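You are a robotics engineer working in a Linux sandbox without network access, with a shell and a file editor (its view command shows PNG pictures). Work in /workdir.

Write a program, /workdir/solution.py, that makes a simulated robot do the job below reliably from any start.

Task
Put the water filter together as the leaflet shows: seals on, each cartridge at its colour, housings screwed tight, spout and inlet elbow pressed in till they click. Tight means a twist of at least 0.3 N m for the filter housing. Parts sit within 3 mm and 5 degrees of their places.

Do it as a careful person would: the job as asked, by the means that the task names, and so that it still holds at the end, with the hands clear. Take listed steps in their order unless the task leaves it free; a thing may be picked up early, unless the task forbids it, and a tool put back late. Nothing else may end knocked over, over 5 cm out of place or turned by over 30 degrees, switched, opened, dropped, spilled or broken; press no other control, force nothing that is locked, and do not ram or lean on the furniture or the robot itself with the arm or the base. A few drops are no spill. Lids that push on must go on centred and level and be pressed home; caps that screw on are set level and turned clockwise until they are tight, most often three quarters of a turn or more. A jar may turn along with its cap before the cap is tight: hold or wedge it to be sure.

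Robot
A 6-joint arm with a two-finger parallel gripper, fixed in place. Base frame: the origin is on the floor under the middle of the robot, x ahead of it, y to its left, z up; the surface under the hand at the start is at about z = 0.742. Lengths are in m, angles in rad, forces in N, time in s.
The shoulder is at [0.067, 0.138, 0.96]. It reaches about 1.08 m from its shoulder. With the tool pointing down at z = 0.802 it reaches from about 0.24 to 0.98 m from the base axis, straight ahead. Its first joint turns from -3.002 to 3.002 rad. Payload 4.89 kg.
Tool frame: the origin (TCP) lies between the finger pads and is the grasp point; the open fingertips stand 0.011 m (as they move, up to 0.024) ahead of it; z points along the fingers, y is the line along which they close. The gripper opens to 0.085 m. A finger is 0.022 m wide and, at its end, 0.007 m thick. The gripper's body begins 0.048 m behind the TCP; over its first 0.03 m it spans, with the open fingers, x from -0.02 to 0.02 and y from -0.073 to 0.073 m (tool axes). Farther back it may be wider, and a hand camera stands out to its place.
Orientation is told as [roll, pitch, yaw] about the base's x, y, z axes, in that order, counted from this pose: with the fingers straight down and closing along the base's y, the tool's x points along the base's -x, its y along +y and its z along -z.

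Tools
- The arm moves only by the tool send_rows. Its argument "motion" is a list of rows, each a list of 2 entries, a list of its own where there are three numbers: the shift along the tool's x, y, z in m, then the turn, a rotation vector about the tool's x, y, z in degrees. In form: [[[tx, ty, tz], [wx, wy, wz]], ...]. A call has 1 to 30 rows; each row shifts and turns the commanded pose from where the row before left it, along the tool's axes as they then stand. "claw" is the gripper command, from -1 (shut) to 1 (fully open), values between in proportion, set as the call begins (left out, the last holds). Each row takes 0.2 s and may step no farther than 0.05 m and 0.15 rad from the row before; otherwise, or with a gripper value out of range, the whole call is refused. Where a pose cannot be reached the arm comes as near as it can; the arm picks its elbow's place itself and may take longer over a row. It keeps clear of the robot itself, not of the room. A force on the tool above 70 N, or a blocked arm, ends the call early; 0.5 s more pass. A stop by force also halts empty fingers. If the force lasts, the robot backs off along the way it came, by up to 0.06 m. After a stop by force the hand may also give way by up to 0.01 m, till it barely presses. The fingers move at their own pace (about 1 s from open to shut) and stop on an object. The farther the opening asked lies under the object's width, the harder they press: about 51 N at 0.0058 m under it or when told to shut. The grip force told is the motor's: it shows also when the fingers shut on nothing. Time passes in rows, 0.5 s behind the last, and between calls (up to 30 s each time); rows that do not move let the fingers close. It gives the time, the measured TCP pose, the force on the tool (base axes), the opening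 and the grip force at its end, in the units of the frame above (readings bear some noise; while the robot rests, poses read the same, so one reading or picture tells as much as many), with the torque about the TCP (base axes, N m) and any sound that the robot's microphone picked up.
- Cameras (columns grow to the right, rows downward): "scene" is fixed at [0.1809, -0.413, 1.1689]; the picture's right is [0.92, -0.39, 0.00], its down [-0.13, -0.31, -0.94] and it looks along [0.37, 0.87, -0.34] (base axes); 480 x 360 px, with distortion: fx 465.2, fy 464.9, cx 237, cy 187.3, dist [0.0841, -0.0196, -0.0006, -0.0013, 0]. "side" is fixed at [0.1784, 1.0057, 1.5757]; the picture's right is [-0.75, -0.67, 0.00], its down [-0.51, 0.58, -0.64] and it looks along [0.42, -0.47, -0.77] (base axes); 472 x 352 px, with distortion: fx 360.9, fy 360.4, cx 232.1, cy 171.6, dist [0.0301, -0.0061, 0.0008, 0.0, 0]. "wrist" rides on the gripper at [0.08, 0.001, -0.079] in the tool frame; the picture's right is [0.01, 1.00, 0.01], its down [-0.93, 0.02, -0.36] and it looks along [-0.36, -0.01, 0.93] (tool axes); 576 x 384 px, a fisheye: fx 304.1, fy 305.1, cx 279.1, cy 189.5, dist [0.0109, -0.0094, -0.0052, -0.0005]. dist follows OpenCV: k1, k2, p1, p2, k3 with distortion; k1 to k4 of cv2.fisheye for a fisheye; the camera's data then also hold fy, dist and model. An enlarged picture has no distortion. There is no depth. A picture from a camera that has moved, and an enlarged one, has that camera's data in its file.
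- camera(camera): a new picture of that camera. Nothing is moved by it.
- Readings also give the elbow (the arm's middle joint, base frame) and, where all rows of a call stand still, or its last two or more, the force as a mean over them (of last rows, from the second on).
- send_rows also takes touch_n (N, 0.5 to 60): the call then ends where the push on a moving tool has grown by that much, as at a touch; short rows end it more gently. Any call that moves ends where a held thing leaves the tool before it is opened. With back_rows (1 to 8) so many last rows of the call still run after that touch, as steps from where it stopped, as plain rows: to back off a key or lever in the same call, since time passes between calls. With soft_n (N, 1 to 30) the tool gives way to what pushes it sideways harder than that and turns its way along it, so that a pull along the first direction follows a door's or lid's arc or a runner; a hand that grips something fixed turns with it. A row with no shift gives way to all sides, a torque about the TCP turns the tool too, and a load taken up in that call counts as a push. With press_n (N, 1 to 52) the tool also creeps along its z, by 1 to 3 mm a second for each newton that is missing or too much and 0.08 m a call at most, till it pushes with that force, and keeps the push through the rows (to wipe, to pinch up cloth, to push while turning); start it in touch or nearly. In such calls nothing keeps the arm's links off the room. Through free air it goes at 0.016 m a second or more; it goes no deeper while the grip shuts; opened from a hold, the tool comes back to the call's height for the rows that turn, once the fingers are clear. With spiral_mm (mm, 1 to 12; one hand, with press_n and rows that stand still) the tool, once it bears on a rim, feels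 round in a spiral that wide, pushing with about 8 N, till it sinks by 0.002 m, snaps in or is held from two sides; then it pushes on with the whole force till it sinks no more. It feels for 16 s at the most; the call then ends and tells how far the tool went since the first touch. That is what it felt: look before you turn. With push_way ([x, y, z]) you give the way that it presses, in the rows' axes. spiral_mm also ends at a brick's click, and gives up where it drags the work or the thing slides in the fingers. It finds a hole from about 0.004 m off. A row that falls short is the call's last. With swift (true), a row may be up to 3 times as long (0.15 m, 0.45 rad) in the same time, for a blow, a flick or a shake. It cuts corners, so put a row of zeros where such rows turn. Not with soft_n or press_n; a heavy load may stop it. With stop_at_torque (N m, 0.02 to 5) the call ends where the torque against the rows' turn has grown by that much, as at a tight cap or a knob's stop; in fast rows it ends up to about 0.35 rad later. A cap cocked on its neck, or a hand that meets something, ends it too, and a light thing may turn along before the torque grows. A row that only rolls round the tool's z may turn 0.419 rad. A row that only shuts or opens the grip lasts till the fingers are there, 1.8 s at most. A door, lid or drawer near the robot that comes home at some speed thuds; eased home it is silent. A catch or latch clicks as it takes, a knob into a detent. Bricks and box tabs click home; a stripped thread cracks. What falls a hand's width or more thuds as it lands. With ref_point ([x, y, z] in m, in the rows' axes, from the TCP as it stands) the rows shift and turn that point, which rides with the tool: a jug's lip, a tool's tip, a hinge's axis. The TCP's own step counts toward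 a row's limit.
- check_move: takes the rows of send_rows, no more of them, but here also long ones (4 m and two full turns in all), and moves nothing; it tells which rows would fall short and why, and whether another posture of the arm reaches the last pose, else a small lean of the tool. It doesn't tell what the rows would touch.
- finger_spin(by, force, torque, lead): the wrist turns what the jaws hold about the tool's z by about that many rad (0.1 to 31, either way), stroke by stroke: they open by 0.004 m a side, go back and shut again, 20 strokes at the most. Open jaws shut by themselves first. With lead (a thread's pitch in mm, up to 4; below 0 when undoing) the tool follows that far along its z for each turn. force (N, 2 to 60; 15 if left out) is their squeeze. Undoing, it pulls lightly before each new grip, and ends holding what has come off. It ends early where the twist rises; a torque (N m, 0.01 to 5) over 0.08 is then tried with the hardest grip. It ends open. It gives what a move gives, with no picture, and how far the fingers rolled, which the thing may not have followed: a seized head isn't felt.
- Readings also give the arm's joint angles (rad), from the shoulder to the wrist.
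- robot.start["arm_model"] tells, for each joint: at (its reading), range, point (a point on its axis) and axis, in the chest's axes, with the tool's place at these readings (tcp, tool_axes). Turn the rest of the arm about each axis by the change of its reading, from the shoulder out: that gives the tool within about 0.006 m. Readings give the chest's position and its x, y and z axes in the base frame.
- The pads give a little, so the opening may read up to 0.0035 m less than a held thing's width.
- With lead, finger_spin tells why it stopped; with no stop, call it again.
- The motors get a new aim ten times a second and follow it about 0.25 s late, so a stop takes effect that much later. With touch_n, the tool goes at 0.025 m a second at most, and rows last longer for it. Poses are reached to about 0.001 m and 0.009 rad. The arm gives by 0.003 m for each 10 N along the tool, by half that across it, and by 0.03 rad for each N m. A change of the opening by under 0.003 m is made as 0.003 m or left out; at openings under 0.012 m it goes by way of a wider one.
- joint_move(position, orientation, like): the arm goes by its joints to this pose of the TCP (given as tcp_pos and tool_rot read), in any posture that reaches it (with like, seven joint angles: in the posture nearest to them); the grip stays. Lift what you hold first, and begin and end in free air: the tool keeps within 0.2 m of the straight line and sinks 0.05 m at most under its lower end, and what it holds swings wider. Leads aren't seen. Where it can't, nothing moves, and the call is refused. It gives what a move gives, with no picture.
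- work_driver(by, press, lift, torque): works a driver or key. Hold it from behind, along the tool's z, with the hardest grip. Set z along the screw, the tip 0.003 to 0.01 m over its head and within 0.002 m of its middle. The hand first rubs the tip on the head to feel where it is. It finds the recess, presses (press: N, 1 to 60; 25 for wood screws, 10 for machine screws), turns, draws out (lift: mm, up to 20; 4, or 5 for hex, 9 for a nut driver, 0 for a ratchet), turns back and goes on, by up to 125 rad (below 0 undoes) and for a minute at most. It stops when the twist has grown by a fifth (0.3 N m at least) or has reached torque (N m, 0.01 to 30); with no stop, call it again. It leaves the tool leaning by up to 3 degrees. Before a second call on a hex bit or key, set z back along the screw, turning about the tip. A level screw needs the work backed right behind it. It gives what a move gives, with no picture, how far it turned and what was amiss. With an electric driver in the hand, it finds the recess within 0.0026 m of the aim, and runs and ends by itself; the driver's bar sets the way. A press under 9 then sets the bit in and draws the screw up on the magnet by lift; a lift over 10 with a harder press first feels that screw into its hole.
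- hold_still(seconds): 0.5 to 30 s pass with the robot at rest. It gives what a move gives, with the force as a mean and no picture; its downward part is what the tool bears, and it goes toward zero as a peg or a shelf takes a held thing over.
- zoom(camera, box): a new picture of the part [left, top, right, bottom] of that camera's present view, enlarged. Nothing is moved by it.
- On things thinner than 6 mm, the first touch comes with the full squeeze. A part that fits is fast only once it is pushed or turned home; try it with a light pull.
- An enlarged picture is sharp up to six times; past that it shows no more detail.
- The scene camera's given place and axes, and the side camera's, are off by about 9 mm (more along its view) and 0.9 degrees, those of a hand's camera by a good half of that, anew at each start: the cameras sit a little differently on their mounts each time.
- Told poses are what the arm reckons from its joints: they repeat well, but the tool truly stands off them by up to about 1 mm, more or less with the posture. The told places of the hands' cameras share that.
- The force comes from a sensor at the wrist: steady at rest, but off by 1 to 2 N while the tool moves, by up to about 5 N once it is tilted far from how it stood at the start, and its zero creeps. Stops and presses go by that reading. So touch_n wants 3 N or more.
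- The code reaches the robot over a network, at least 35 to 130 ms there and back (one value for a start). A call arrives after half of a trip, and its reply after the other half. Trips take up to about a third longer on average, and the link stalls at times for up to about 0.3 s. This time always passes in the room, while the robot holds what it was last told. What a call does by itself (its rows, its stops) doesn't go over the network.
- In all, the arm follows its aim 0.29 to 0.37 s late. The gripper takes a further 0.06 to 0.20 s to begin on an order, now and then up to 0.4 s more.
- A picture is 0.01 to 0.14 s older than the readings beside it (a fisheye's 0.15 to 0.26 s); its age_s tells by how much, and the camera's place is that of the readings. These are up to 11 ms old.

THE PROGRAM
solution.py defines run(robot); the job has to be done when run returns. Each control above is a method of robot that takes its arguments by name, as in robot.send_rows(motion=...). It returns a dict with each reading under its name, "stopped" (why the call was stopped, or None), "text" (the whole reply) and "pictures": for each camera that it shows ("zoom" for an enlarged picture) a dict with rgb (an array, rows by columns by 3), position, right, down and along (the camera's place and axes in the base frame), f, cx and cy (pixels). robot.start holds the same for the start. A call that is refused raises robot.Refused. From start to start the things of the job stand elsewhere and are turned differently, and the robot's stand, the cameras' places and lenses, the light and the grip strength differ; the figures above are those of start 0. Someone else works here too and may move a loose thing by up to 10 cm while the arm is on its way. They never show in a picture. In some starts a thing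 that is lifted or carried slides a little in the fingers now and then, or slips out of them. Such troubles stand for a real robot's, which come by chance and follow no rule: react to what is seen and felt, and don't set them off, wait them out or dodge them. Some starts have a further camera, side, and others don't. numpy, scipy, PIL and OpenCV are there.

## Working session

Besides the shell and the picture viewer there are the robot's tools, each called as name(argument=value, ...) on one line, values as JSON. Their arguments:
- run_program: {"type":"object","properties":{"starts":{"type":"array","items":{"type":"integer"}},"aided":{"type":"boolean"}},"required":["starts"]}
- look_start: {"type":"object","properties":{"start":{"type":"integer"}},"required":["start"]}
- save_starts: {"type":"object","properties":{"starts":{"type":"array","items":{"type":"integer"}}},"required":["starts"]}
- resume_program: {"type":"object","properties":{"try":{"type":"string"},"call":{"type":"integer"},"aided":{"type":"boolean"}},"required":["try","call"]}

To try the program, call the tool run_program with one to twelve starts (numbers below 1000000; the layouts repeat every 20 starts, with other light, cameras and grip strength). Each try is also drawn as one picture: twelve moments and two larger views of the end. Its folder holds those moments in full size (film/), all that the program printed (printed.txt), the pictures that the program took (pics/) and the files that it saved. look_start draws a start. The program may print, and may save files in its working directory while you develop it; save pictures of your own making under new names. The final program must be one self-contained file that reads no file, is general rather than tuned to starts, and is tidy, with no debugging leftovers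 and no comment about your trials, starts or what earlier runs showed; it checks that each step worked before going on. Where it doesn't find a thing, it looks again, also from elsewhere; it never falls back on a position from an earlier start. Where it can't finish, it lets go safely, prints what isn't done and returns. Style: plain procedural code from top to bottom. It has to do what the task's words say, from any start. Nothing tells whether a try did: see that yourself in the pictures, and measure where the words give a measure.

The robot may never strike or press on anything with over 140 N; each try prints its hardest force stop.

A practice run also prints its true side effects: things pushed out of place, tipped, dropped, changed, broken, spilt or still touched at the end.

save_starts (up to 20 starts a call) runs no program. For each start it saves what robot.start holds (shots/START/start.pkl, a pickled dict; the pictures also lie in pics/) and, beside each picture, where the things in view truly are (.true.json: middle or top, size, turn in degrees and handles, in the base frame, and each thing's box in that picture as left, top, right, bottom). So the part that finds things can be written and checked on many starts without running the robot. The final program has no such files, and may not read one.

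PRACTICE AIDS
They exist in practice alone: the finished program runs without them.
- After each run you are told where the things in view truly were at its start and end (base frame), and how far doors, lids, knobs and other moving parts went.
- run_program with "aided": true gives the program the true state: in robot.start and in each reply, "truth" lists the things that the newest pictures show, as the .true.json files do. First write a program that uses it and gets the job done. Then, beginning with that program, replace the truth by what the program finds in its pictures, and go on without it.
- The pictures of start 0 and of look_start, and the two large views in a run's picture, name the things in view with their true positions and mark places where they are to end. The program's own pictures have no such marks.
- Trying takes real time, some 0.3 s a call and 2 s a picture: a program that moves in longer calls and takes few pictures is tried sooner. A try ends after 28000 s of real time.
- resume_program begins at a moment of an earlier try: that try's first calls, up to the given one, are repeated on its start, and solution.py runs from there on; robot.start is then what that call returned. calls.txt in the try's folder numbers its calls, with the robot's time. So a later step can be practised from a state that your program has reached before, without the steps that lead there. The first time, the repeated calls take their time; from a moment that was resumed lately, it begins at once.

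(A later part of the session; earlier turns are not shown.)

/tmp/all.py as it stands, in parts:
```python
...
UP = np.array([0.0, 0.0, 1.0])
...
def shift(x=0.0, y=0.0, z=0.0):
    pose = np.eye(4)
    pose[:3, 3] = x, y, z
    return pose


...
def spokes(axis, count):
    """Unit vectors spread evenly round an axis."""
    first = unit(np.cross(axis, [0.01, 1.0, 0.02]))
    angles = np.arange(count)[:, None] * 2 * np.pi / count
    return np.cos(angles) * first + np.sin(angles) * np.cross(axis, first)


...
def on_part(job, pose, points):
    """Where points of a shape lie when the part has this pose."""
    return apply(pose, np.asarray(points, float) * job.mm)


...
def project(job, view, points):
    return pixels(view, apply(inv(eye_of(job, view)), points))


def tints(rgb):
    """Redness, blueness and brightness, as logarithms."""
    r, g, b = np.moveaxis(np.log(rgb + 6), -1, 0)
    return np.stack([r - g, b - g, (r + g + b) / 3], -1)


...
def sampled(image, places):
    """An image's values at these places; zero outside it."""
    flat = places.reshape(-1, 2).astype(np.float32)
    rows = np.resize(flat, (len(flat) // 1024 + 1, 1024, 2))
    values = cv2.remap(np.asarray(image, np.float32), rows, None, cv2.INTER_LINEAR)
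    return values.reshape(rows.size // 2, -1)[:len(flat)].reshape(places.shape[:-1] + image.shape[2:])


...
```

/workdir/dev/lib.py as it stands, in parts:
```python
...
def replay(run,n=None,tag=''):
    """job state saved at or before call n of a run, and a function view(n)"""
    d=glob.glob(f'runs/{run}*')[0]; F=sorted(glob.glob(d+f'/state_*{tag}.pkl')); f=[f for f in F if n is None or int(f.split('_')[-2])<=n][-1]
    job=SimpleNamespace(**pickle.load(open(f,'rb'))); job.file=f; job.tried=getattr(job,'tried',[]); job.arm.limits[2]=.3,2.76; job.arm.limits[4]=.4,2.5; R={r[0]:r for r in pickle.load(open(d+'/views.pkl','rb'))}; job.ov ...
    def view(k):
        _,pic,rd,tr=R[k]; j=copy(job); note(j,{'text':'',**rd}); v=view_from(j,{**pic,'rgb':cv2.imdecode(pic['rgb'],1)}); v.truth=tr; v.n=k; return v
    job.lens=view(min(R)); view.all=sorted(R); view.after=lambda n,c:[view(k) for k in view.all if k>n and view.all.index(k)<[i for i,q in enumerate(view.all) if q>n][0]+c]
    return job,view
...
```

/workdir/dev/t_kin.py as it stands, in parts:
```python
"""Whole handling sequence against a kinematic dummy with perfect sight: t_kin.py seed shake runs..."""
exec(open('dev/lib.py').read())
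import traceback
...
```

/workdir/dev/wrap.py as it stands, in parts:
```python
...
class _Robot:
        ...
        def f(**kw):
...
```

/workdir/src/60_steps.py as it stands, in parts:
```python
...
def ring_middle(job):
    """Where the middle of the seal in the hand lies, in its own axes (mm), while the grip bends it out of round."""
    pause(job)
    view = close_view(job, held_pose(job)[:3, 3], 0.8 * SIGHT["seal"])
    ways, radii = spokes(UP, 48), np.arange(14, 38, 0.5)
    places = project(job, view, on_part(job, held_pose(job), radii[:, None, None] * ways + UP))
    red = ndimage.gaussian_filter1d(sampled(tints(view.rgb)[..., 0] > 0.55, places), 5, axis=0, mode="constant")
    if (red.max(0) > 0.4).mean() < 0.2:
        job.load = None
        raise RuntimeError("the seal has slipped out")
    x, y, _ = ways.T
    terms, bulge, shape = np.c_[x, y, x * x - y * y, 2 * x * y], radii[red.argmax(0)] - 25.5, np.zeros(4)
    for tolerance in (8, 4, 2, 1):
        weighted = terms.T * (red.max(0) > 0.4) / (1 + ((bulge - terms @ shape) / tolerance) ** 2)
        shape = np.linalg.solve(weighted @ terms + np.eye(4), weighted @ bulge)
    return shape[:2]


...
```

```bash
cd /workdir && grep -h "ring" runs/034_start20[2-8]/log.txt | head -30 | cut -c1-100; cat src/30_camera.py
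```

```text
 203 c135   ring [-1.  -6.1] 
 272 c186   ring [-1.7  5.2] 
 333 c233   ring [ 4.8 -1.3] 
 557 c388 MISHAP the housing is not where it was ['bring', 'take'] (530.3 -282.9 808.9) t135 0.066 [
 170 c114   ring [-5.2  1.8] 
 266 c185 MISHAP the fingers stopped short of their hold ['bring', 'take'] (367.0 180.7 807.5) t178 
 323 c213 MISHAP the fingers stopped short of their hold ['bring', 'put_aside', 'take'] (367.7 181.5
 383 c252 MISHAP the hand cannot get at the seal ['bring', 'put_aside', 'drag_out'] (244.7 143.5 977
 458 c312   ring [ 1.2 -4.5] 
 528 c368   ring [ 2.7 -6.3] 
 203 c136   ring [-0.7 -6.2] 
 267 c183   ring [-2.3  5.2] 
 338 c232   ring [ 1.5 -5.8] 
 211 c132   ring [ 0.7 -4.6] 
 277 c182   ring [ 3.5 -4.1] 
 346 c230   ring [-3.4  4.2] 
 201 c120   ring [-1.9 -6.6] 
 270 c172   ring [-6.   3.8] 
 339 c222   ring [-4.   3.2] 
 391 c265 MISHAP the hand cannot get at the seal ['bring', 'put_aside', 'drag_out'] (462.7 198.3 966
 624 c444 MISHAP stopped in row 8: the held thing left the tool ['bring', 'set_on_base', 'travel', '
 185 c121   ring [1.7 2.3] 
 252 c173   ring [ 0.5 -7.2] 
 322 c224   ring [-5.3  3. ] 
 406 c291 MISHAP the hand cannot get at the seal ['bring', 'put_aside', 'drag_out'] (428.7 -537.4 93
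 201 c124   ring [6.3 4.1] 
 267 c173   ring [3.  1.6] 
 408 c272   ring [-2.4 -0.5] 
# ---------------------------------------------------------------- pictures

def camera_pose(picture):
    pose = np.eye(4)
    pose[:3] = np.c_[picture["right"], picture["down"], picture["along"], picture["position"]]
    return pose


def eye_of(job, view):
    """The camera's true pose for a view: the told one, corrected for how it sits on its bracket."""
    return view.told @ job.bracket


def pixels(view, points):
    """Where points, given in the camera's axes, lie in the picture."""
    if view.fisheye is None:
        return points[..., :2] / np.maximum(points[..., 2:], 0.01) * view.focal + view.centre
    radius = np.hypot(points[..., 0], points[..., 1]) + 1e-9
    angle = np.arctan2(radius, points[..., 2])
    stretch = np.polyval([*view.fisheye[::-1], 1], np.minimum(angle, 1.3) ** 2)
    return points[..., :2] * (angle * stretch / radius)[..., None] * view.focal + view.centre


def project(job, view, points):
    return pixels(view, apply(inv(eye_of(job, view)), points))


def tints(rgb):
    """Redness, blueness and brightness, as logarithms."""
    r, g, b = np.moveaxis(np.log(rgb + 6), -1, 0)
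    return np.stack([r - g, b - g, (r + g + b) / 3], -1)


def table_shading(tint, usual, spread):
    """The tint of the bare table all over a picture, with its shadows and sheen, which change over spread pixels."""
    small = cv2.resize(tint, None, fx=0.125, fy=0.125, interpolation=cv2.INTER_AREA)
    rough = cv2.resize(tint ** 2, small.shape[1::-1], interpolation=cv2.INTER_AREA) - small ** 2
    possible = (norm((small - usual) / [0.3, 0.25, 0.9], axis=2) < 1) & ((small - usual) @ [1, 0, 0.3] < 0.21)
    plain = possible / (1 + rough.sum(2) / 0.03 ** 2) ** 2
    shading = np.full_like(small, usual)
    for tolerance, blur in ((0.15, 6), (0.1, 4), (0.06, 2), (0.04, 1), (0.03, 1)):
        weight = plain / (1 + (((small - shading) / [1, 1, 2.5]) ** 2).sum(2) / tolerance ** 2) ** 2
        sums = cv2.GaussianBlur(np.dstack([(small - shading) * weight[..., None], weight]), (0, 0), blur * spread / 8)
        shading += sums[..., :3] / (sums[..., 3:] + 0.02)
    return cv2.resize(shading, tint.shape[1::-1])


def view_from(job, picture):
    """A picture of the hand's camera, its tints counted from the table's, which cancels exposure and shade."""
    rgb = cv2.GaussianBlur(picture["rgb"].astype(np.float32), (0, 0), 0.8)
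    tint = tints(rgb)
    if job.table_tint is None:              # the blue-green table is the least red of all large things
        lit = tint[tint[..., 2] > np.median(tint[..., 2]) - 0.5]
        job.table_tint = np.median(lit[lit[:, 0] < np.percentile(lit[:, 0], 40)], 0)
    shading = table_shading(tint, job.table_tint, 0.08 * picture["f"])
    typical = np.median(shading[::8, ::8], (0, 1))
    sheen = np.clip((shading[..., 2:] - typical[2]) / 0.1, 0, 1) * (shading - typical)
    return SimpleNamespace(
        rgb=rgb, off_table=np.float16(tint - shading), tint=tint - shading + sheen, odds=None,
        grain=0.8 + 1.5 * np.median(np.abs(rgb[::4, 2:] - rgb[::4, :-2])),
        told=camera_pose(picture), tool=job.tool, opening=job.reading["opening"],
        held=[posed(job.load, job.tool @ inv(job.grasp))] if job.load else [],
        centre=np.array([picture["cx"], picture["cy"]]), focal=np.array([picture["f"], picture.get("fy", picture["f"])]),
        fisheye=picture["dist"] if picture.get("model") == "fisheye" else None)


def unhidden(job, view, things=(), margin=2.0):
    """Mask of the picture that is covered neither by the fingers nor by these things."""
    mask = np.zeros(view.rgb.shape[:2], np.uint8)
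    cv2.circle(mask, (mask.shape[1] // 2, mask.shape[0] // 2), int(0.93 * view.focal[0]), 1, -1)
    hand = hand_balls(job, view.opening)
    local = apply(inv(eye_of(job, view)) @ view.tool, hand[:, :3])
    radii = hand[:, 3:] + margin * MM
    rims = pixels(view, local[:, None] + radii[:, None] * unit(lattice((-1, -1, -1), (1, 1, 1), 1)))
    shapes = list(rims[local[:, 2] > 1.5 * radii[:, 0]])
    for thing in things:
        for c in SHAPES[thing.kind]:
            rims = np.vstack([end + (r + margin) * spokes(c.axis, 16) for end, r in zip(c.ends, c.radii)])
            shapes.append(project(job, view, on_part(job, thing.pose, rims)))
        if thing.kind in BOXES:
            shapes.append(project(job, view, on_part(job, thing.pose, lattice(*BOXES[thing.kind], 60))))
    for shape in shapes:
        cv2.fillConvexPoly(mask, cv2.convexHull(shape.astype(np.int32)), 0)
    return mask


def sampled(image, places):
    """An image's values at these places; zero outside it."""
    flat = places.reshape(-1, 2).astype(np.float32)
    rows = np.resize(flat, (len(flat) // 1024 + 1, 1024, 2))
    values = cv2.remap(np.asarray(image, np.float32), rows, None, cv2.INTER_LINEAR)
    return values.reshape(rows.size // 2, -1)[:len(flat)].reshape(places.shape[:-1] + image.shape[2:])


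def wide_view(job):
    return view_from(job, job.robot.camera(camera="wrist")["pictures"]["wrist"])


def close_view(job, point, radius):
    """An enlarged picture of what lies within radius of a point."""
    local = apply(inv(job.tool @ job.camera), point)
    size = np.array(job.lens.rgb.shape[1::-1])
    half = np.clip(job.lens.focal[0] * np.arctan2(radius, norm(local)), 40, size[1] / 2 - 2)
    middle = np.clip(pixels(job.lens, local), half + 1, size - half - 1)
    box = np.r_[middle - half, middle + half].tolist()
    return view_from(job, job.robot.zoom(camera="wrist", box=box)["pictures"]["zoom"])


def go_and_look(job, point, earlier, distance=0.3, spin=False):
    """Takes the camera to where it sees a point from another side than in the earlier views.

    The hand stays higher than any part stands. With spin it is also turned otherwise than it was then.
    """
    tree, hand = obstacles(job), hand_balls(job, job.reading["opening"], job.load, job.grasp)
    sides = [unit(view.told[:3, 3] - point) for view in earlier]
    lowest_eye = job.table + (0.29 if job.load is None else 0.36)
    options = []
    for slant, bearing in [(0, 0)] + [(s, b) for s in (18, 34) for b in range(0, 360, 30)]:
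        sight = turn("z", bearing * DEG) @ turn("y", slant * DEG) @ turn("z", -bearing * DEG)
        eye = shift(*point) @ sight @ shift(z=max(distance, (lowest_eye - point[2]) / sight[2, 2]))
        novelty = min([norm(sight[:3, 2] - side) for side in sides] + [0.75])
        blocked = tree.query(point + np.arange(0.07, 0.2, 0.01)[:, None] * sight[:3, 2])[0].min() < 0.015
        for yaw, aside in np.array([(y, a) for y in range(0, 360, 30) for a in (0, 28, -28)]) * DEG:
            pose = (eye @ turn("z", yaw) @ turn("x", aside) @ turn("y", 12 * DEG) @ FINGERS_DOWN
                    @ shift(*-job.camera[:3, 3]))
            joints = joints_for(job.arm, pose)
            if joints is not None and pose[2, 2] < -0.68:
                turned = min([norm(pose[:3, 0] - view.tool[:3, 0]) for view in earlier] + [1.3])
                effort = np.abs(joints - job.joints) @ [2, 2, 1, 1, 1, 1] + 2 * abs(aside)
                options.append((novelty + spin * 0.5 * turned - 0.5 * blocked - 0.07 * effort, pose))
    for _, pose in sorted(options, key=lambda option: -option[0]):
        if clearance(job, tree, pose, hand, floor=-0.15) > 0.019:
            travel(job, pose)
            pause(job)
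            return
    raise RuntimeError("there is no place to look from")
```

```bash
cd /workdir && sed -n 1,40p runs/034_start202/log.txt | cut -c1-160; ls runs/034_start202 | head -30
```

```text
  32 c34 tour 0.48 9
  82 c66 base (624.6 -7.0 777.8) t0 mm 1.000 ('white', 'blue', 'black') 
 126 c78 measure elbow True 0.86 (951.7 216.5 750.7) t90 moved 2.8 
 150 c94 measure housing True 0.79 (533.4 -442.8 768.6) t89 moved 44.1 
 162 c106 measure spout True 0.78 (867.5 -295.2 751.4) t86 moved 1.9 
 162 c106 survey [('bas', 0.95), ('hol', 0.77), ('hol', 0.7), ('sea', 0.73), ('sea', 0.76), ('sea', 0.73), ('car', 0.73), ('car', 0.9), ('car', 0.94), ('elb', 0
 162 c106 == seal real 351
 171 c114 measure seal True 0.99 (768.8 -41.7 758.4) t1 moved 3.4 
 171 c115 take seal w 6 cost 0.0 tilt 0 awk 1.3
 197 c129   taken dz 1.3 open 5.9
 202 c133   base moved False 0.90 427 [-0.5 -0.2 -0.1]
 203 c135   ring [-1.  -6.1] 
 207 c138   seated (0.7 0.2 17.9) t0 [-0.2, 0.0, 0.0]
 236 c160   seal (-0.1 -0.9 -0.4) t0 0.87
 236 c160 == seal real 423
 244 c168 measure seal True 0.99 (776.0 98.4 757.9) t0 moved 3.7 
 244 c169 take seal w 6 cost 0.0 tilt 0 awk 0.9
 266 c180   taken dz 0.6 open 5.9
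 271 c184   base moved False 0.84 170 [ 0.  -0.1 -0. ]
 272 c186   ring [-1.7  5.2] 
 276 c188   seated (0.1 0.4 18.4) t0 [0.7, -0.4, 0.3]
 302 c208   seal (-0.0 1.0 -0.1) t1 0.86
 302 c208 == seal real 491
 309 c216 measure seal True 0.98 (772.7 26.8 758.4) t0 moved 4.3 
 309 c217 take seal w 6 cost 0.0 tilt 0 awk 0.9
 327 c227   taken dz 1.0 open 5.9
 332 c231   base moved False 0.87 150 [-0.1 -0.  -0. ]
 333 c233   ring [ 4.8 -1.3] 
 338 c237   seated (0.1 0.1 19.0) t0 [-0.5, -0.7, 0.3]
 368 c259   seal (0.6 -0.7 -0.5) t1 0.72
 368 c259 == white cartridge real 555
 377 c267 measure white cartridge True 0.94 (774.0 218.8 740.6) t0 moved 1.3 
 377 c268 take white cartridge w 35 cost 0.0 tilt 0 awk 0.0
 392 c278   taken dz -0.1 open 35.6
 397 c282   base moved False 0.73 185 [ 0.9 -0.4  0. ]
 397 c282   in hand  lean 1
 405 c284   seated (-0.8 0.6 10.8) t0 [-0.5, -0.7, -0.5]
 420 c294   push 35 proud -0.4
 420 c294 == blue cartridge real 638
 428 c302 measure blue cartridge True 0.96 (569.4 253.5 740.4) t0 moved 2.6 
all.txt
calls.txt
film
film.png
log.txt
pics
printed.txt
solution.py
state_0066_measure.pkl
state_0066_survey.pkl
state_0078_measure.pkl
state_0094_measure.pkl
state_0106_install.pkl
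state_0106_measure.pkl
state_0115_take.pkl
state_0160_install.pkl
state_0160_measure.pkl
state_0169_take.pkl
state_0208_install.pkl
state_0208_measure.pkl
state_0217_take.pkl
state_0259_install.pkl
state_0259_measure.pkl
state_0268_take.pkl
state_0282_hand.pkl
state_0294_install.pkl
state_0294_measure.pkl
state_0303_take.pkl
state_0322_hand.pkl
state_0336_install.pkl
```

```bash
cd /workdir && cat > /tmp/t_ring.py <<'E'
exec(open('dev/lib.py').read())
import re
for s in range(202,209):
    run=f'034_start{s}'; out=[]
    for l in open(f'runs/{run}/log.txt'):
        m=re.match(r'\s*\d+ c(\d+)\s+ring ',l)
        if not m: continue
        n=int(m[1]); F=sorted(glob.glob(f'runs/{run}/state_*.pkl')); nxt=[int(f.split('_')[-2]) for f in F if int(f.split('_')[-2])>n][0]
        job,view=replay(run,nxt); v=view(n); pose=v.tool@inv(job.grasp)@shift(*(-job.mm*np.array(l.split('[')[1].split(']')[0].split(),float)))
        ways, radii = spokes(UP, 48), np.arange(14, 38, 0.5)
        places = project(job, v, on_part(job, pose, radii[:, None, None] * ways + UP))
        red = ndimage.gaussian_filter1d(sampled(tints(v.rgb)[..., 0] > 0.55, places), 5, axis=0, mode="constant")
        out.append(round(float((red.max(0)>.4).mean()),2))
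    print(s,out)
E
python /tmp/t_ring.py
```

```text
202 [0.83, 0.81, 0.85]
203 [0.88, 0.88, 0.88]
204 [0.9, 0.88, 0.88]
205 [0.88, 0.88, 0.88]
206 [0.85, 0.85, 0.81]
207 [0.52, 0.75, 0.79]
208 [0.85, 0.79, 0.83]
```

run_program(starts=[210,211,212,213,214,215,216,217,218,219])

```text
start 210: the program ran to its end; ended at 1581 s after 957 calls; force stops 0; side effects: none; picture: runs/037_start210/film.png
truly, at the start (base frame, m): 
truly, at the end (base frame, m): 
The water filter is assembled.
t 1580 real 2594 cpu 233 mishaps at []

start 211: the program ran to its end; ended at 1313 s after 828 calls; force stops 0; side effects: none; picture: runs/037_start211/film.png
truly, at the start (base frame, m): filter base middle [0.436, -0.059, 0.77], turned -169.0 degrees; housing seal middle [0.733, -0.012, 0.761], turned -95.0 degrees; white filter cartridge middle [0.443, 0.119, 0.789], turned -22.0 degrees; housing seal middle [0.727, -0.081, 0.761], turned -95.0 degrees; blue filter cartridge middle [0.698, 0.25, 0.789], turned -103.0 degrees; housing seal middle [0.721, -0.15, 0.761], turned -95.0 degrees; black filter cartridge middle [0.595, 0.21, 0.789], turned -107.0 degrees; filter housing middle [0.493, -0.197, 0.769], turned 2.0 degrees; filter housing middle [0.537, -0.46, 0.769], turned 28.0 degrees; filter housing middle [0.604, -0.32, 0.793], turned -113.0 degrees; filter spout middle [0.717, -0.341, 0.756], turned -86.0 degrees; inlet elbow middle [0.673, 0.063, 0.75], turned 88.0 degrees; elbow holder middle [0.762, 0.117, 0.758], turned -82.0 degrees
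truly, at the end (base frame, m): filter base middle [0.433, -0.058, 0.77], turned -170.0 degrees; housing seal middle [0.434, -0.059, 0.779], turned -80.0 degrees; white filter cartridge middle [0.514, -0.045, 0.823], turned -30.0 degrees; housing seal middle [0.514, -0.045, 0.779], turned -88.0 degrees; blue filter cartridge middle [0.434, -0.058, 0.823], turned -98.0 degrees; housing seal middle [0.353, -0.072, 0.779], turned -108.0 degrees; black filter cartridge middle [0.353, -0.072, 0.823], turned -109.0 degrees; filter housing middle [0.514, -0.045, 0.832], turned -106.0 degrees; filter housing middle [0.433, -0.058, 0.832], turned -44.0 degrees; filter housing middle [0.352, -0.072, 0.832], turned -19.0 degrees; filter spout middle [0.286, -0.061, 0.85], turned -170.0 degrees; inlet elbow middle [0.584, -0.033, 0.803], turned -171.0 degrees
The water filter is assembled.
t 1313 real 2686 cpu 139 mishaps at []

start 212: the program ran to its end; ended at 1561 s after 893 calls; force stops 0; side effects: none; picture: runs/037_start212/film.png
truly, at the start (base frame, m): filter base middle [0.492, 0.266, 0.771], turned -110.0 degrees; housing seal middle [0.715, 0.378, 0.762], turned -74.0 degrees; white filter cartridge middle [0.464, 0.544, 0.788], turned -67.0 degrees; housing seal middle [0.737, 0.304, 0.762], turned -74.0 degrees; blue filter cartridge middle [0.549, 0.504, 0.788], turned 13.0 degrees; housing seal middle [0.759, 0.23, 0.762], turned -74.0 degrees; black filter cartridge middle [0.48, 0.626, 0.788], turned -25.0 degrees; filter housing middle [0.509, 0.041, 0.769], turned -47.0 degrees; filter housing middle [0.645, -0.164, 0.769], turned 1.0 degrees; filter housing middle [0.568, -0.063, 0.769], turned -125.0 degrees; filter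 spout middle [0.746, 0.084, 0.752], turned -49.0 degrees; inlet elbow middle [0.77, 0.477, 0.758], turned 129.0 degrees
truly, at the end (base frame, m): filter base middle [0.492, 0.266, 0.771], turned -110.0 degrees; housing seal middle [0.52, 0.34, 0.779], turned -69.0 degrees; white filter cartridge middle [0.519, 0.34, 0.821], turned -64.0 degrees; housing seal middle [0.493, 0.267, 0.779], turned -72.0 degrees; blue filter cartridge middle [0.493, 0.266, 0.821], turned 10.0 degrees; housing seal middle [0.465, 0.193, 0.779], turned -57.0 degrees; black filter cartridge middle [0.466, 0.193, 0.821], turned -19.0 degrees; filter housing middle [0.492, 0.266, 0.83], turned 132.0 degrees; filter housing middle [0.466, 0.193, 0.83], turned 134.0 degrees; filter housing middle [0.519, 0.34, 0.83], turned -37.0 degrees; filter spout middle [0.425, 0.143, 0.847], turned -109.0 degrees; inlet elbow middle [0.542, 0.404, 0.802], turned -111.0 degrees
Mishap with the elbow: the fingers did not get a proper hold
The water filter is assembled.
t 1561 real 2893 cpu 336 mishaps at [710]

start 213: the program ran to its end; ended at 1322 s after 793 calls; force stops 0; side effects: none; picture: runs/037_start213/film.png
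truly, at the start (base frame, m): filter base middle [0.518, 0.498, 0.775], turned 172.0 degrees; housing seal middle [0.795, 0.462, 0.763], turned -104.0 degrees; white filter cartridge middle [0.602, 0.606, 0.794], turned 54.0 degrees; housing seal middle [0.777, 0.389, 0.763], turned -104.0 degrees; blue filter cartridge middle [0.623, 0.681, 0.794], turned -21.0 degrees; housing seal middle [0.758, 0.316, 0.763], turned -104.0 degrees; black filter cartridge middle [0.464, 0.709, 0.794], turned 161.0 degrees; filter housing middle [0.448, 0.214, 0.773], turned 48.0 degrees; filter housing middle [0.49, 0.064, 0.773], turned 22.0 degrees; filter housing middle [0.619, 0.176, 0.773], turned 38.0 degrees; filter spout middle [0.808, 0.19, 0.754], turned 127.0 degrees; inlet elbow middle [0.712, 0.595, 0.754], turned -85.0 degrees
truly, at the end (base frame, m): filter base middle [0.516, 0.498, 0.775], turned 172.0 degrees; housing seal middle [0.517, 0.498, 0.784], turned -103.0 degrees; white filter cartridge middle [0.601, 0.486, 0.83], turned 59.0 degrees; housing seal middle [0.432, 0.51, 0.784], turned -89.0 degrees; blue filter cartridge middle [0.517, 0.498, 0.83], turned -16.0 degrees; housing seal middle [0.6, 0.485, 0.784], turned -70.0 degrees; black filter cartridge middle [0.432, 0.511, 0.83], turned 155.0 degrees; filter housing middle [0.601, 0.486, 0.84], turned 26.0 degrees; filter housing middle [0.516, 0.498, 0.84], turned 26.0 degrees; filter housing middle [0.432, 0.51, 0.84], turned 34.0 degrees; filter spout middle [0.37, 0.543, 0.858], turned 172.0 degrees; inlet elbow middle [0.674, 0.475, 0.809], turned 170.0 degrees
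The water filter is assembled.
t 1322 real 2892 cpu 119 mishaps at []

start 214: the program ran to its end; ended at 1530 s after 915 calls; force stops 0; side effects: none; picture: runs/037_start214/film.png
truly, at the start (base frame, m): filter base middle [0.682, -0.08, 0.772], turned -121.0 degrees; housing seal middle [0.896, -0.059, 0.761], turned -105.0 degrees; white filter cartridge middle [0.805, 0.251, 0.79], turned 130.0 degrees; housing seal middle [0.877, -0.132, 0.761], turned -105.0 degrees; blue filter cartridge middle [0.612, 0.129, 0.79], turned -116.0 degrees; housing seal middle [0.858, -0.205, 0.761], turned -105.0 degrees; black filter cartridge middle [0.793, 0.187, 0.79], turned 155.0 degrees; filter housing middle [0.441, -0.352, 0.77], turned -141.0 degrees; filter housing middle [0.539, -0.415, 0.77], turned 54.0 degrees; filter housing middle [0.678, -0.359, 0.77], turned -166.0 degrees; filter spout middle [0.77, -0.321, 0.758], turned 178.0 degrees; inlet elbow middle [0.827, 0.062, 0.756], turned 140.0 degrees; elbow holder middle [0.888, 0.086, 0.759], turned -76.0 degrees
truly, at the end (base frame, m): filter base middle [0.684, -0.079, 0.772], turned -121.0 degrees; housing seal middle [0.683, -0.079, 0.781], turned -69.0 degrees; white filter cartridge middle [0.726, -0.008, 0.825], turned 126.0 degrees; housing seal middle [0.725, -0.008, 0.781], turned -115.0 degrees; blue filter cartridge middle [0.684, -0.079, 0.825], turned -112.0 degrees; housing seal middle [0.641, -0.149, 0.781], turned -104.0 degrees; black filter cartridge middle [0.641, -0.149, 0.825], turned 156.0 degrees; filter housing middle [0.641, -0.149, 0.834], turned 2.0 degrees; filter housing middle [0.684, -0.079, 0.834], turned 69.0 degrees; filter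 housing middle [0.726, -0.008, 0.834], turned -119.0 degrees; filter spout middle [0.59, -0.192, 0.852], turned -121.0 degrees; inlet elbow middle [0.763, 0.053, 0.805], turned -122.0 degrees; spout holder middle [0.818, -0.361, 0.759], turned -122.0 degrees; seal holder middle [0.873, -0.132, 0.751], turned -105.0 degrees; leaflet middle [1.015, -0.275, 0.873], turned -98.0 degrees
The water filter is assembled.
t 1530 real 3449 cpu 235 mishaps at []

start 215: the program ran to its end; ended at 1333 s after 844 calls; force stops 0; side effects: none; picture: runs/037_start215/film.png
truly, at the start (base frame, m): filter base middle [0.576, 0.11, 0.77], turned 162.0 degrees; housing seal middle [0.852, 0.097, 0.76], turned -101.0 degrees; white filter cartridge middle [0.618, 0.31, 0.789], turned 16.0 degrees; housing seal middle [0.837, 0.023, 0.76], turned -101.0 degrees; blue filter cartridge middle [0.839, 0.282, 0.789], turned -117.0 degrees; housing seal middle [0.822, -0.052, 0.76], turned -101.0 degrees; black filter cartridge middle [0.744, 0.28, 0.789], turned 125.0 degrees; filter housing middle [0.477, -0.193, 0.768], turned -95.0 degrees; filter housing middle [0.533, -0.346, 0.768], turned -15.0 degrees; filter housing middle [0.693, -0.247, 0.768], turned 113.0 degrees; filter spout middle [0.789, -0.213, 0.758], turned 172.0 degrees; inlet elbow middle [0.978, 0.175, 0.763], turned -138.0 degrees
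truly, at the end (base frame, m): filter base middle [0.575, 0.11, 0.77], turned 162.0 degrees; housing seal middle [0.494, 0.137, 0.779], turned -85.0 degrees; white filter cartridge middle [0.657, 0.083, 0.826], turned 17.0 degrees; housing seal middle [0.657, 0.082, 0.779], turned -84.0 degrees; blue filter cartridge middle [0.575, 0.111, 0.826], turned -115.0 degrees; housing seal middle [0.575, 0.11, 0.779], turned -86.0 degrees; black filter cartridge middle [0.494, 0.137, 0.826], turned 125.0 degrees; filter housing middle [0.656, 0.083, 0.835], turned -151.0 degrees; filter housing middle [0.494, 0.137, 0.835], turned -110.0 degrees; filter housing middle [0.575, 0.11, 0.835], turned -24.0 degrees; filter spout middle [0.438, 0.18, 0.854], turned 162.0 degrees; inlet elbow middle [0.727, 0.06, 0.805], turned 163.0 degrees
Mishap with the housing: the housing is not where it was
The water filter is assembled.
t 1333 real 2549 cpu 143 mishaps at [487]

start 216: the program ran to its end; ended at 1462 s after 922 calls; force stops 0; side effects: none; picture: runs/037_start216/film.png
truly, at the start (base frame, m): filter base middle [0.586, 0.013, 0.77], turned 116.0 degrees; housing seal middle [0.883, 0.035, 0.758], turned -103.0 degrees; white filter cartridge middle [0.801, 0.155, 0.79], turned -121.0 degrees; housing seal middle [0.866, -0.044, 0.758], turned -103.0 degrees; blue filter cartridge middle [0.893, 0.318, 0.79], turned -141.0 degrees; housing seal middle [0.849, -0.122, 0.758], turned -103.0 degrees; black filter cartridge middle [0.793, 0.286, 0.79], turned -146.0 degrees; filter housing middle [0.576, -0.239, 0.768], turned -95.0 degrees; filter housing middle [0.489, -0.297, 0.768], turned 123.0 degrees; filter housing middle [0.666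, -0.354, 0.768], turned -159.0 degrees; filter spout middle [0.849, -0.232, 0.758], turned 160.0 degrees; inlet elbow middle [0.972, 0.132, 0.763], turned -162.0 degrees; spout holder middle [0.829, -0.267, 0.756], turned -98.0 degrees; seal holder middle [0.866, -0.044, 0.748], turned -103.0 degrees
truly, at the end (base frame, m): filter base middle [0.584, 0.014, 0.77], turned 115.0 degrees; housing seal middle [0.583, 0.014, 0.779], turned -126.0 degrees; white filter cartridge middle [0.623, -0.066, 0.827], turned -120.0 degrees; housing seal middle [0.547, 0.094, 0.779], turned -87.0 degrees; blue filter cartridge middle [0.584, 0.014, 0.827], turned -138.0 degrees; housing seal middle [0.622, -0.066, 0.779], turned -113.0 degrees; black filter cartridge middle [0.546, 0.094, 0.827], turned -138.0 degrees; filter housing middle [0.584, 0.014, 0.837], turned 148.0 degrees; filter housing middle [0.546, 0.094, 0.837], turned 23.0 degrees; filter housing middle [0.622, -0.066, 0.837], turned 11.0 degrees; filter spout middle [0.539, 0.165, 0.856], turned 115.0 degrees; inlet elbow middle [0.655, -0.135, 0.805], turned 116.0 degrees; elbow holder middle [0.931, 0.146, 0.756], turned -86.0 degrees
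Mishap with the elbow: the fingers do not go over the elbow
The water filter is assembled.
t 1461 real 3721 cpu 136 mishaps at [795]

start 217: the program ran to its end; ended at 2660 s after 1481 calls; force stops 0; side effects: none; picture: runs/037_start217/film.png
truly, at the start (base frame, m): filter base middle [0.47, 0.165, 0.77], turned -35.0 degrees; housing seal middle [0.745, 0.123, 0.761], turned -95.0 degrees; white filter cartridge middle [0.692, 0.346, 0.788], turned 104.0 degrees; housing seal middle [0.739, 0.05, 0.761], turned -95.0 degrees; blue filter cartridge middle [0.556, 0.419, 0.788], turned -22.0 degrees; housing seal middle [0.734, -0.024, 0.761], turned -95.0 degrees; black filter cartridge middle [0.638, 0.424, 0.788], turned 135.0 degrees; filter housing middle [0.376, -0.111, 0.768], turned 43.0 degrees; filter housing middle [0.514, -0.186, 0.792], turned -68.0 degrees; filter housing middle [0.672, -0.214, 0.768], turned -26.0 degrees; filter spout middle [0.758, -0.122, 0.757], turned -88.0 degrees; inlet elbow middle [0.787, 0.266, 0.763], turned 86.0 degrees
truly, at the end (base frame, m): filter base middle [0.47, 0.165, 0.77], turned -35.0 degrees; housing seal middle [0.404, 0.211, 0.779], turned -90.0 degrees; white filter cartridge middle [0.404, 0.212, 0.823], turned 103.0 degrees; housing seal middle [0.47, 0.164, 0.779], turned -118.0 degrees; blue filter cartridge middle [0.471, 0.165, 0.823], turned -22.0 degrees; housing seal middle [0.538, 0.117, 0.779], turned -96.0 degrees; black filter cartridge middle [0.538, 0.118, 0.823], turned 128.0 degrees; filter housing middle [0.47, 0.165, 0.832], turned 117.0 degrees; filter housing middle [0.537, 0.118, 0.832], turned -7.0 degrees; filter housing middle [0.403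, 0.212, 0.832], turned 128.0 degrees; filter spout middle [0.598, 0.091, 0.784], turned -125.0 degrees; inlet elbow middle [0.346, 0.253, 0.803], turned -36.0 degrees; seal holder middle [0.739, 0.05, 0.75], turned -95.0 degrees; spout holder middle [0.72, -0.125, 0.757], turned -105.0 degrees; elbow holder middle [0.78, 0.251, 0.757], turned -88.0 degrees
Mishap with the seal: the fingers stopped short of their hold
Mishap with the spout: the spout does not stand in its port
Mishap with the spout: the spout is nowhere to be seen
Mishap with the spout: the spout is nowhere to be seen
Mishap with the spout: the spout is nowhere to be seen
Mishap with the spout: the spout is nowhere to be seen
Stopped: the spout could not be fitted. Not done: spout.
t 2660 real 3832 cpu 927 mishaps at [229, 804, 1018, 1173, 1327, 1469, 1479]

start 218: the program ran to its end; ended at 346 s after 162 calls; force stops 0; side effects: none; picture: runs/037_start218/film.png
truly, at the start (base frame, m): filter base middle [0.584, 0.025, 0.78], turned -175.0 degrees; housing seal middle [0.838, -0.081, 0.768], turned -97.0 degrees; white filter cartridge middle [0.646, 0.332, 0.8], turned -173.0 degrees; housing seal middle [0.829, -0.161, 0.768], turned -97.0 degrees; blue filter cartridge middle [0.732, 0.171, 0.8], turned 56.0 degrees; housing seal middle [0.82, -0.241, 0.768], turned -97.0 degrees; black filter cartridge middle [0.812, 0.18, 0.8], turned 148.0 degrees; filter housing middle [0.617, -0.142, 0.778], turned -47.0 degrees; filter housing middle [0.489, -0.379, 0.805], turned -118.0 degrees; filter housing middle [0.592, -0.318, 0.778], turned -124.0 degrees; filter spout middle [0.905, -0.297, 0.758], turned -86.0 degrees; inlet elbow middle [0.849, 0.087, 0.773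], turned 104.0 degrees
truly, at the end (base frame, m): filter base middle [0.584, 0.025, 0.78], turned -175.0 degrees; housing seal middle [0.838, -0.081, 0.768], turned -97.0 degrees; white filter cartridge middle [0.646, 0.332, 0.8], turned -173.0 degrees; housing seal middle [0.829, -0.161, 0.768], turned -97.0 degrees; blue filter cartridge middle [0.732, 0.171, 0.8], turned 56.0 degrees; housing seal middle [0.82, -0.241, 0.768], turned -97.0 degrees; black filter cartridge middle [0.812, 0.18, 0.8], turned 148.0 degrees; filter housing middle [0.617, -0.142, 0.778], turned -47.0 degrees; filter housing middle [0.489, -0.379, 0.805], turned -118.0 degrees; filter housing middle [0.592, -0.318, 0.778], turned -124.0 degrees; filter spout middle [0.905, -0.297, 0.758], turned -86.0 degrees; inlet elbow middle [0.849, 0.087, 0.773], turned 104.0 degrees; elbow holder middle [0.874, 0.059, 0.766], turned -141.0 degrees
Stopped: there is no place to look from. Not done: seal, seal, seal, cartridge, cartridge, cartridge, housing, housing, housing, elbow, spout.
t 346 real 787 cpu 207 mishaps at [160]

start 219: the program ran to its end; ended at 1625 s after 927 calls; force stops 0; side effects: none; picture: runs/037_start219/film.png
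truly, at the start (base frame, m): filter base middle [0.558, 0.055, 0.759], turned -167.0 degrees; housing seal middle [0.861, 0.041, 0.748], turned -112.0 degrees; white filter cartridge middle [0.824, 0.274, 0.777], turned -52.0 degrees; housing seal middle [0.835, -0.024, 0.748], turned -112.0 degrees; blue filter cartridge middle [0.806, 0.377, 0.777], turned 55.0 degrees; housing seal middle [0.809, -0.089, 0.748], turned -112.0 degrees; black filter cartridge middle [0.595, 0.199, 0.777], turned 49.0 degrees; filter housing middle [0.582, -0.128, 0.782], turned -153.0 degrees; filter housing middle [0.526, -0.257, 0.757], turned -144.0 degrees; filter housing middle [0.771, -0.327, 0.757], turned 140.0 degrees; filter spout middle [0.861, -0.233, 0.747], turned 2.0 degrees; inlet elbow middle [0.873, 0.155, 0.739], turned -11.0 degrees; seal holder middle [0.835, -0.024, 0.738], turned -112.0 degrees; elbow holder middle [0.809, 0.175, 0.746], turned -90.0 degrees; spout holder middle [0.839, -0.247, 0.746], turned -100.0 degrees
truly, at the end (base frame, m): filter base middle [0.558, 0.053, 0.759], turned -168.0 degrees; housing seal middle [0.478, 0.036, 0.768], turned -82.0 degrees; white filter cartridge middle [0.639, 0.07, 0.812], turned -60.0 degrees; housing seal middle [0.558, 0.053, 0.768], turned -126.0 degrees; blue filter cartridge middle [0.559, 0.053, 0.812], turned 60.0 degrees; housing seal middle [0.638, 0.07, 0.768], turned -115.0 degrees; black filter cartridge middle [0.477, 0.036, 0.812], turned 49.0 degrees; filter housing middle [0.477, 0.036, 0.821], turned -97.0 degrees; filter housing middle [0.639, 0.07, 0.821], turned -38.0 degrees; filter housing middle [0.558, 0.053, 0.821], turned -168.0 degrees; filter spout middle [0.411,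 0.045, 0.839], turned -170.0 degrees; inlet elbow middle [0.709, 0.084, 0.792], turned -170.0 degrees
The water filter is assembled.
t 1625 real 3165 cpu 331 mishaps at []
```

```bash
cd /workdir && cat runs/037_start218/log.txt | cut -c1-200; echo; grep -n "== spout" -A60 runs/037_start217/log.txt | cut -c1-200
```

```text
  32 c34 tour 0.48 9
  90 c67 base (584.5 25.3 787.7) t0 mm 1.068 ('white', 'blue', 'black') 
 132 c79 measure elbow True 0.91 (822.0 89.2 773.7) t90 moved 2.2 
 150 c87 measure housing True 0.72 (489.6 -379.3 749.7) t0 moved 4.9 
 199 c111 measure spout False 0.42 (816.2 -362.4 757.5) t89 moved 5.7 
 266 c136 measure spout False 0.66 (853.1 -337.2 772.8) t19 moved 21.0 
 290 c148 measure spout False 0.32 (873.0 -294.5 757.2) t90 moved 0.0 
 321 c160 measure spout False 0.40 (1188.6 372.1 832.7) t126 moved 0.0 
 321 c160 MISHAP there is no place to look from ['survey', 'search', 'measure', 'look_at', 'go_and_look'] (975.2 419.3 934.1) t134 0.0853 [1.1, -1.5, -2.8]

119:1260 c766 == spout real 2440
120-1274 c778 measure spout True 0.66 (797.2 -185.0 749.7) t84 moved 0.7 
121-1274 c779 take spout w 8 cost 0.0 tilt 38 awk 1.4
122-1301 c788   taken dz 0.4 open 8.3
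123-1307 c792   base moved False 0.00 0 [0. 0. 0.]
124-1307 c792   in hand  lean 58
125-1314 c794   seated (0.1 1.0 5.0) t0 [-0.4, -2.9, -0.5]
126-1324 c804 MISHAP the spout does not stand in its port ['click_in', 'measure_turn'] (685.1 90.1 1015.4) t161 0.0201 [-0.4, -1.0, 0.4]
127-1335 c814   base 0.88 moved 0.7 -0.4deg 
128-1345 c826 measure spout False 0.20 (588.3 82.1 778.5) t0 moved 0.0 
129-1392 c856 tour 0.48 8
130-1426 c868 measure spout False 0.41 (658.1 -130.2 764.0) t93 moved 0.0 
131-1500 c904 measure spout False 0.45 (553.3 30.8 790.4) t95 moved 9.5 
132-1538 c916 measure spout False 0.43 (653.5 -114.4 772.8) t75 moved 0.0 
133-1571 c928 measure spout False 0.29 (659.3 -119.7 764.4) t97 moved 0.0 
134-1631 c970 tour 0.8 11
135-1664 c982 measure spout False 0.48 (403.2 142.8 742.3) t0 moved 0.0 
136-1686 c994 measure spout False 0.65 (396.4 162.5 749.1) t11 moved 0.0 
137-1720 c1006 measure spout False 0.55 (400.2 145.4 742.4) t1 moved 0.0 
138-1752 c1018 measure spout False 0.38 (748.6 -74.6 756.6) t73 moved 0.0 
139-1752 c1018 MISHAP the spout is nowhere to be seen ['bring', 'locate'] (764.6 173.8 943.6) t167 0.0201 [-0.1, 0.6, 0.2]
140-1781 c1028   base 0.96 moved 0.7 0.1deg 
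141-1812 c1058 tour 0.48 8
142-1842 c1070 measure spout False 0.39 (663.0 -130.3 751.7) t75 moved 0.0 
143-1878 c1083 measure spout False 0.29 (280.2 196.8 755.2) t48 moved 0.0 
144-1907 c1095 measure spout False 0.23 (623.2 -51.7 787.5) t83 moved 0.0 
145-1951 c1107 measure spout False 0.36 (326.0 245.8 765.4) t9 moved 0.0 
146-2000 c1149 tour 0.8 11
147-2030 c1161 measure spout False 0.54 (303.7 220.7 750.2) t0 moved 0.0 
148-2050 c1173 measure spout False 0.51 (303.9 220.1 749.4) t0 moved 0.0 
149-2050 c1173 MISHAP the spout is nowhere to be seen ['bring', 'locate'] (373.8 346.4 980.0) t139 0.0201 [0.1, 1.9, 0.8]
150-2088 c1183   base 0.92 moved 0.3 -0.0deg 
151-2118 c1213 tour 0.48 8
152-2156 c1225 measure spout False 0.52 (396.4 147.1 748.6) t0 moved 0.0 
153-2185 c1237 measure spout False 0.42 (330.3 219.0 748.4) t0 moved 0.0 
154-2227 c1279 tour 0.8 11
155-2262 c1291 measure spout False 0.46 (712.7 -7.3 750.8) t87 moved 0.0 
156-2298 c1303 measure spout False 0.54 (279.8 207.1 739.2) t0 moved 0.0 
157-2328 c1315 measure spout False 0.55 (352.8 177.1 792.2) t0 moved 0.0 
158-2370 c1327 measure spout False 0.35 (643.6 -61.7 784.0) t107 moved 0.0 
159-2370 c1327 MISHAP the spout is nowhere to be seen ['bring', 'locate'] (793.7 -8.9 993.5) t167 0.0201 [0.0, -0.5, -0.3]
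160-2392 c1337   base 0.92 moved 0.6 -0.1deg 
161-2424 c1367 tour 0.48 8
162-2464 c1379 measure spout False 0.22 (318.4 209.4 800.4) t93 moved 0.0 
163-2485 c1391 measure spout False 0.57 (368.6 300.8 767.0) t21 moved 0.0 
164-2555 c1433 tour 0.8 11
165-2586 c1445 measure spout False 0.43 (658.7 -124.6 764.6) t101 moved 0.0 
166-2634 c1469 measure spout False 0.42 (305.1 167.9 794.5) t0 moved 34.6 
167-2634 c1469 MISHAP the spout is nowhere to be seen ['bring', 'locate'] (308.3 70.5 1075.1) t167 0.0201 [0.2, 1.4, 0.3]
168-2657 c1479   base 0.96 moved 0.3 0.1deg 
169-2657 c1479 MISHAP the spout could not be fitted ['install', 'install'] (526.2 77.7 993.8) t174 0.0201 [-0.4, -0.2, 0.1]
```

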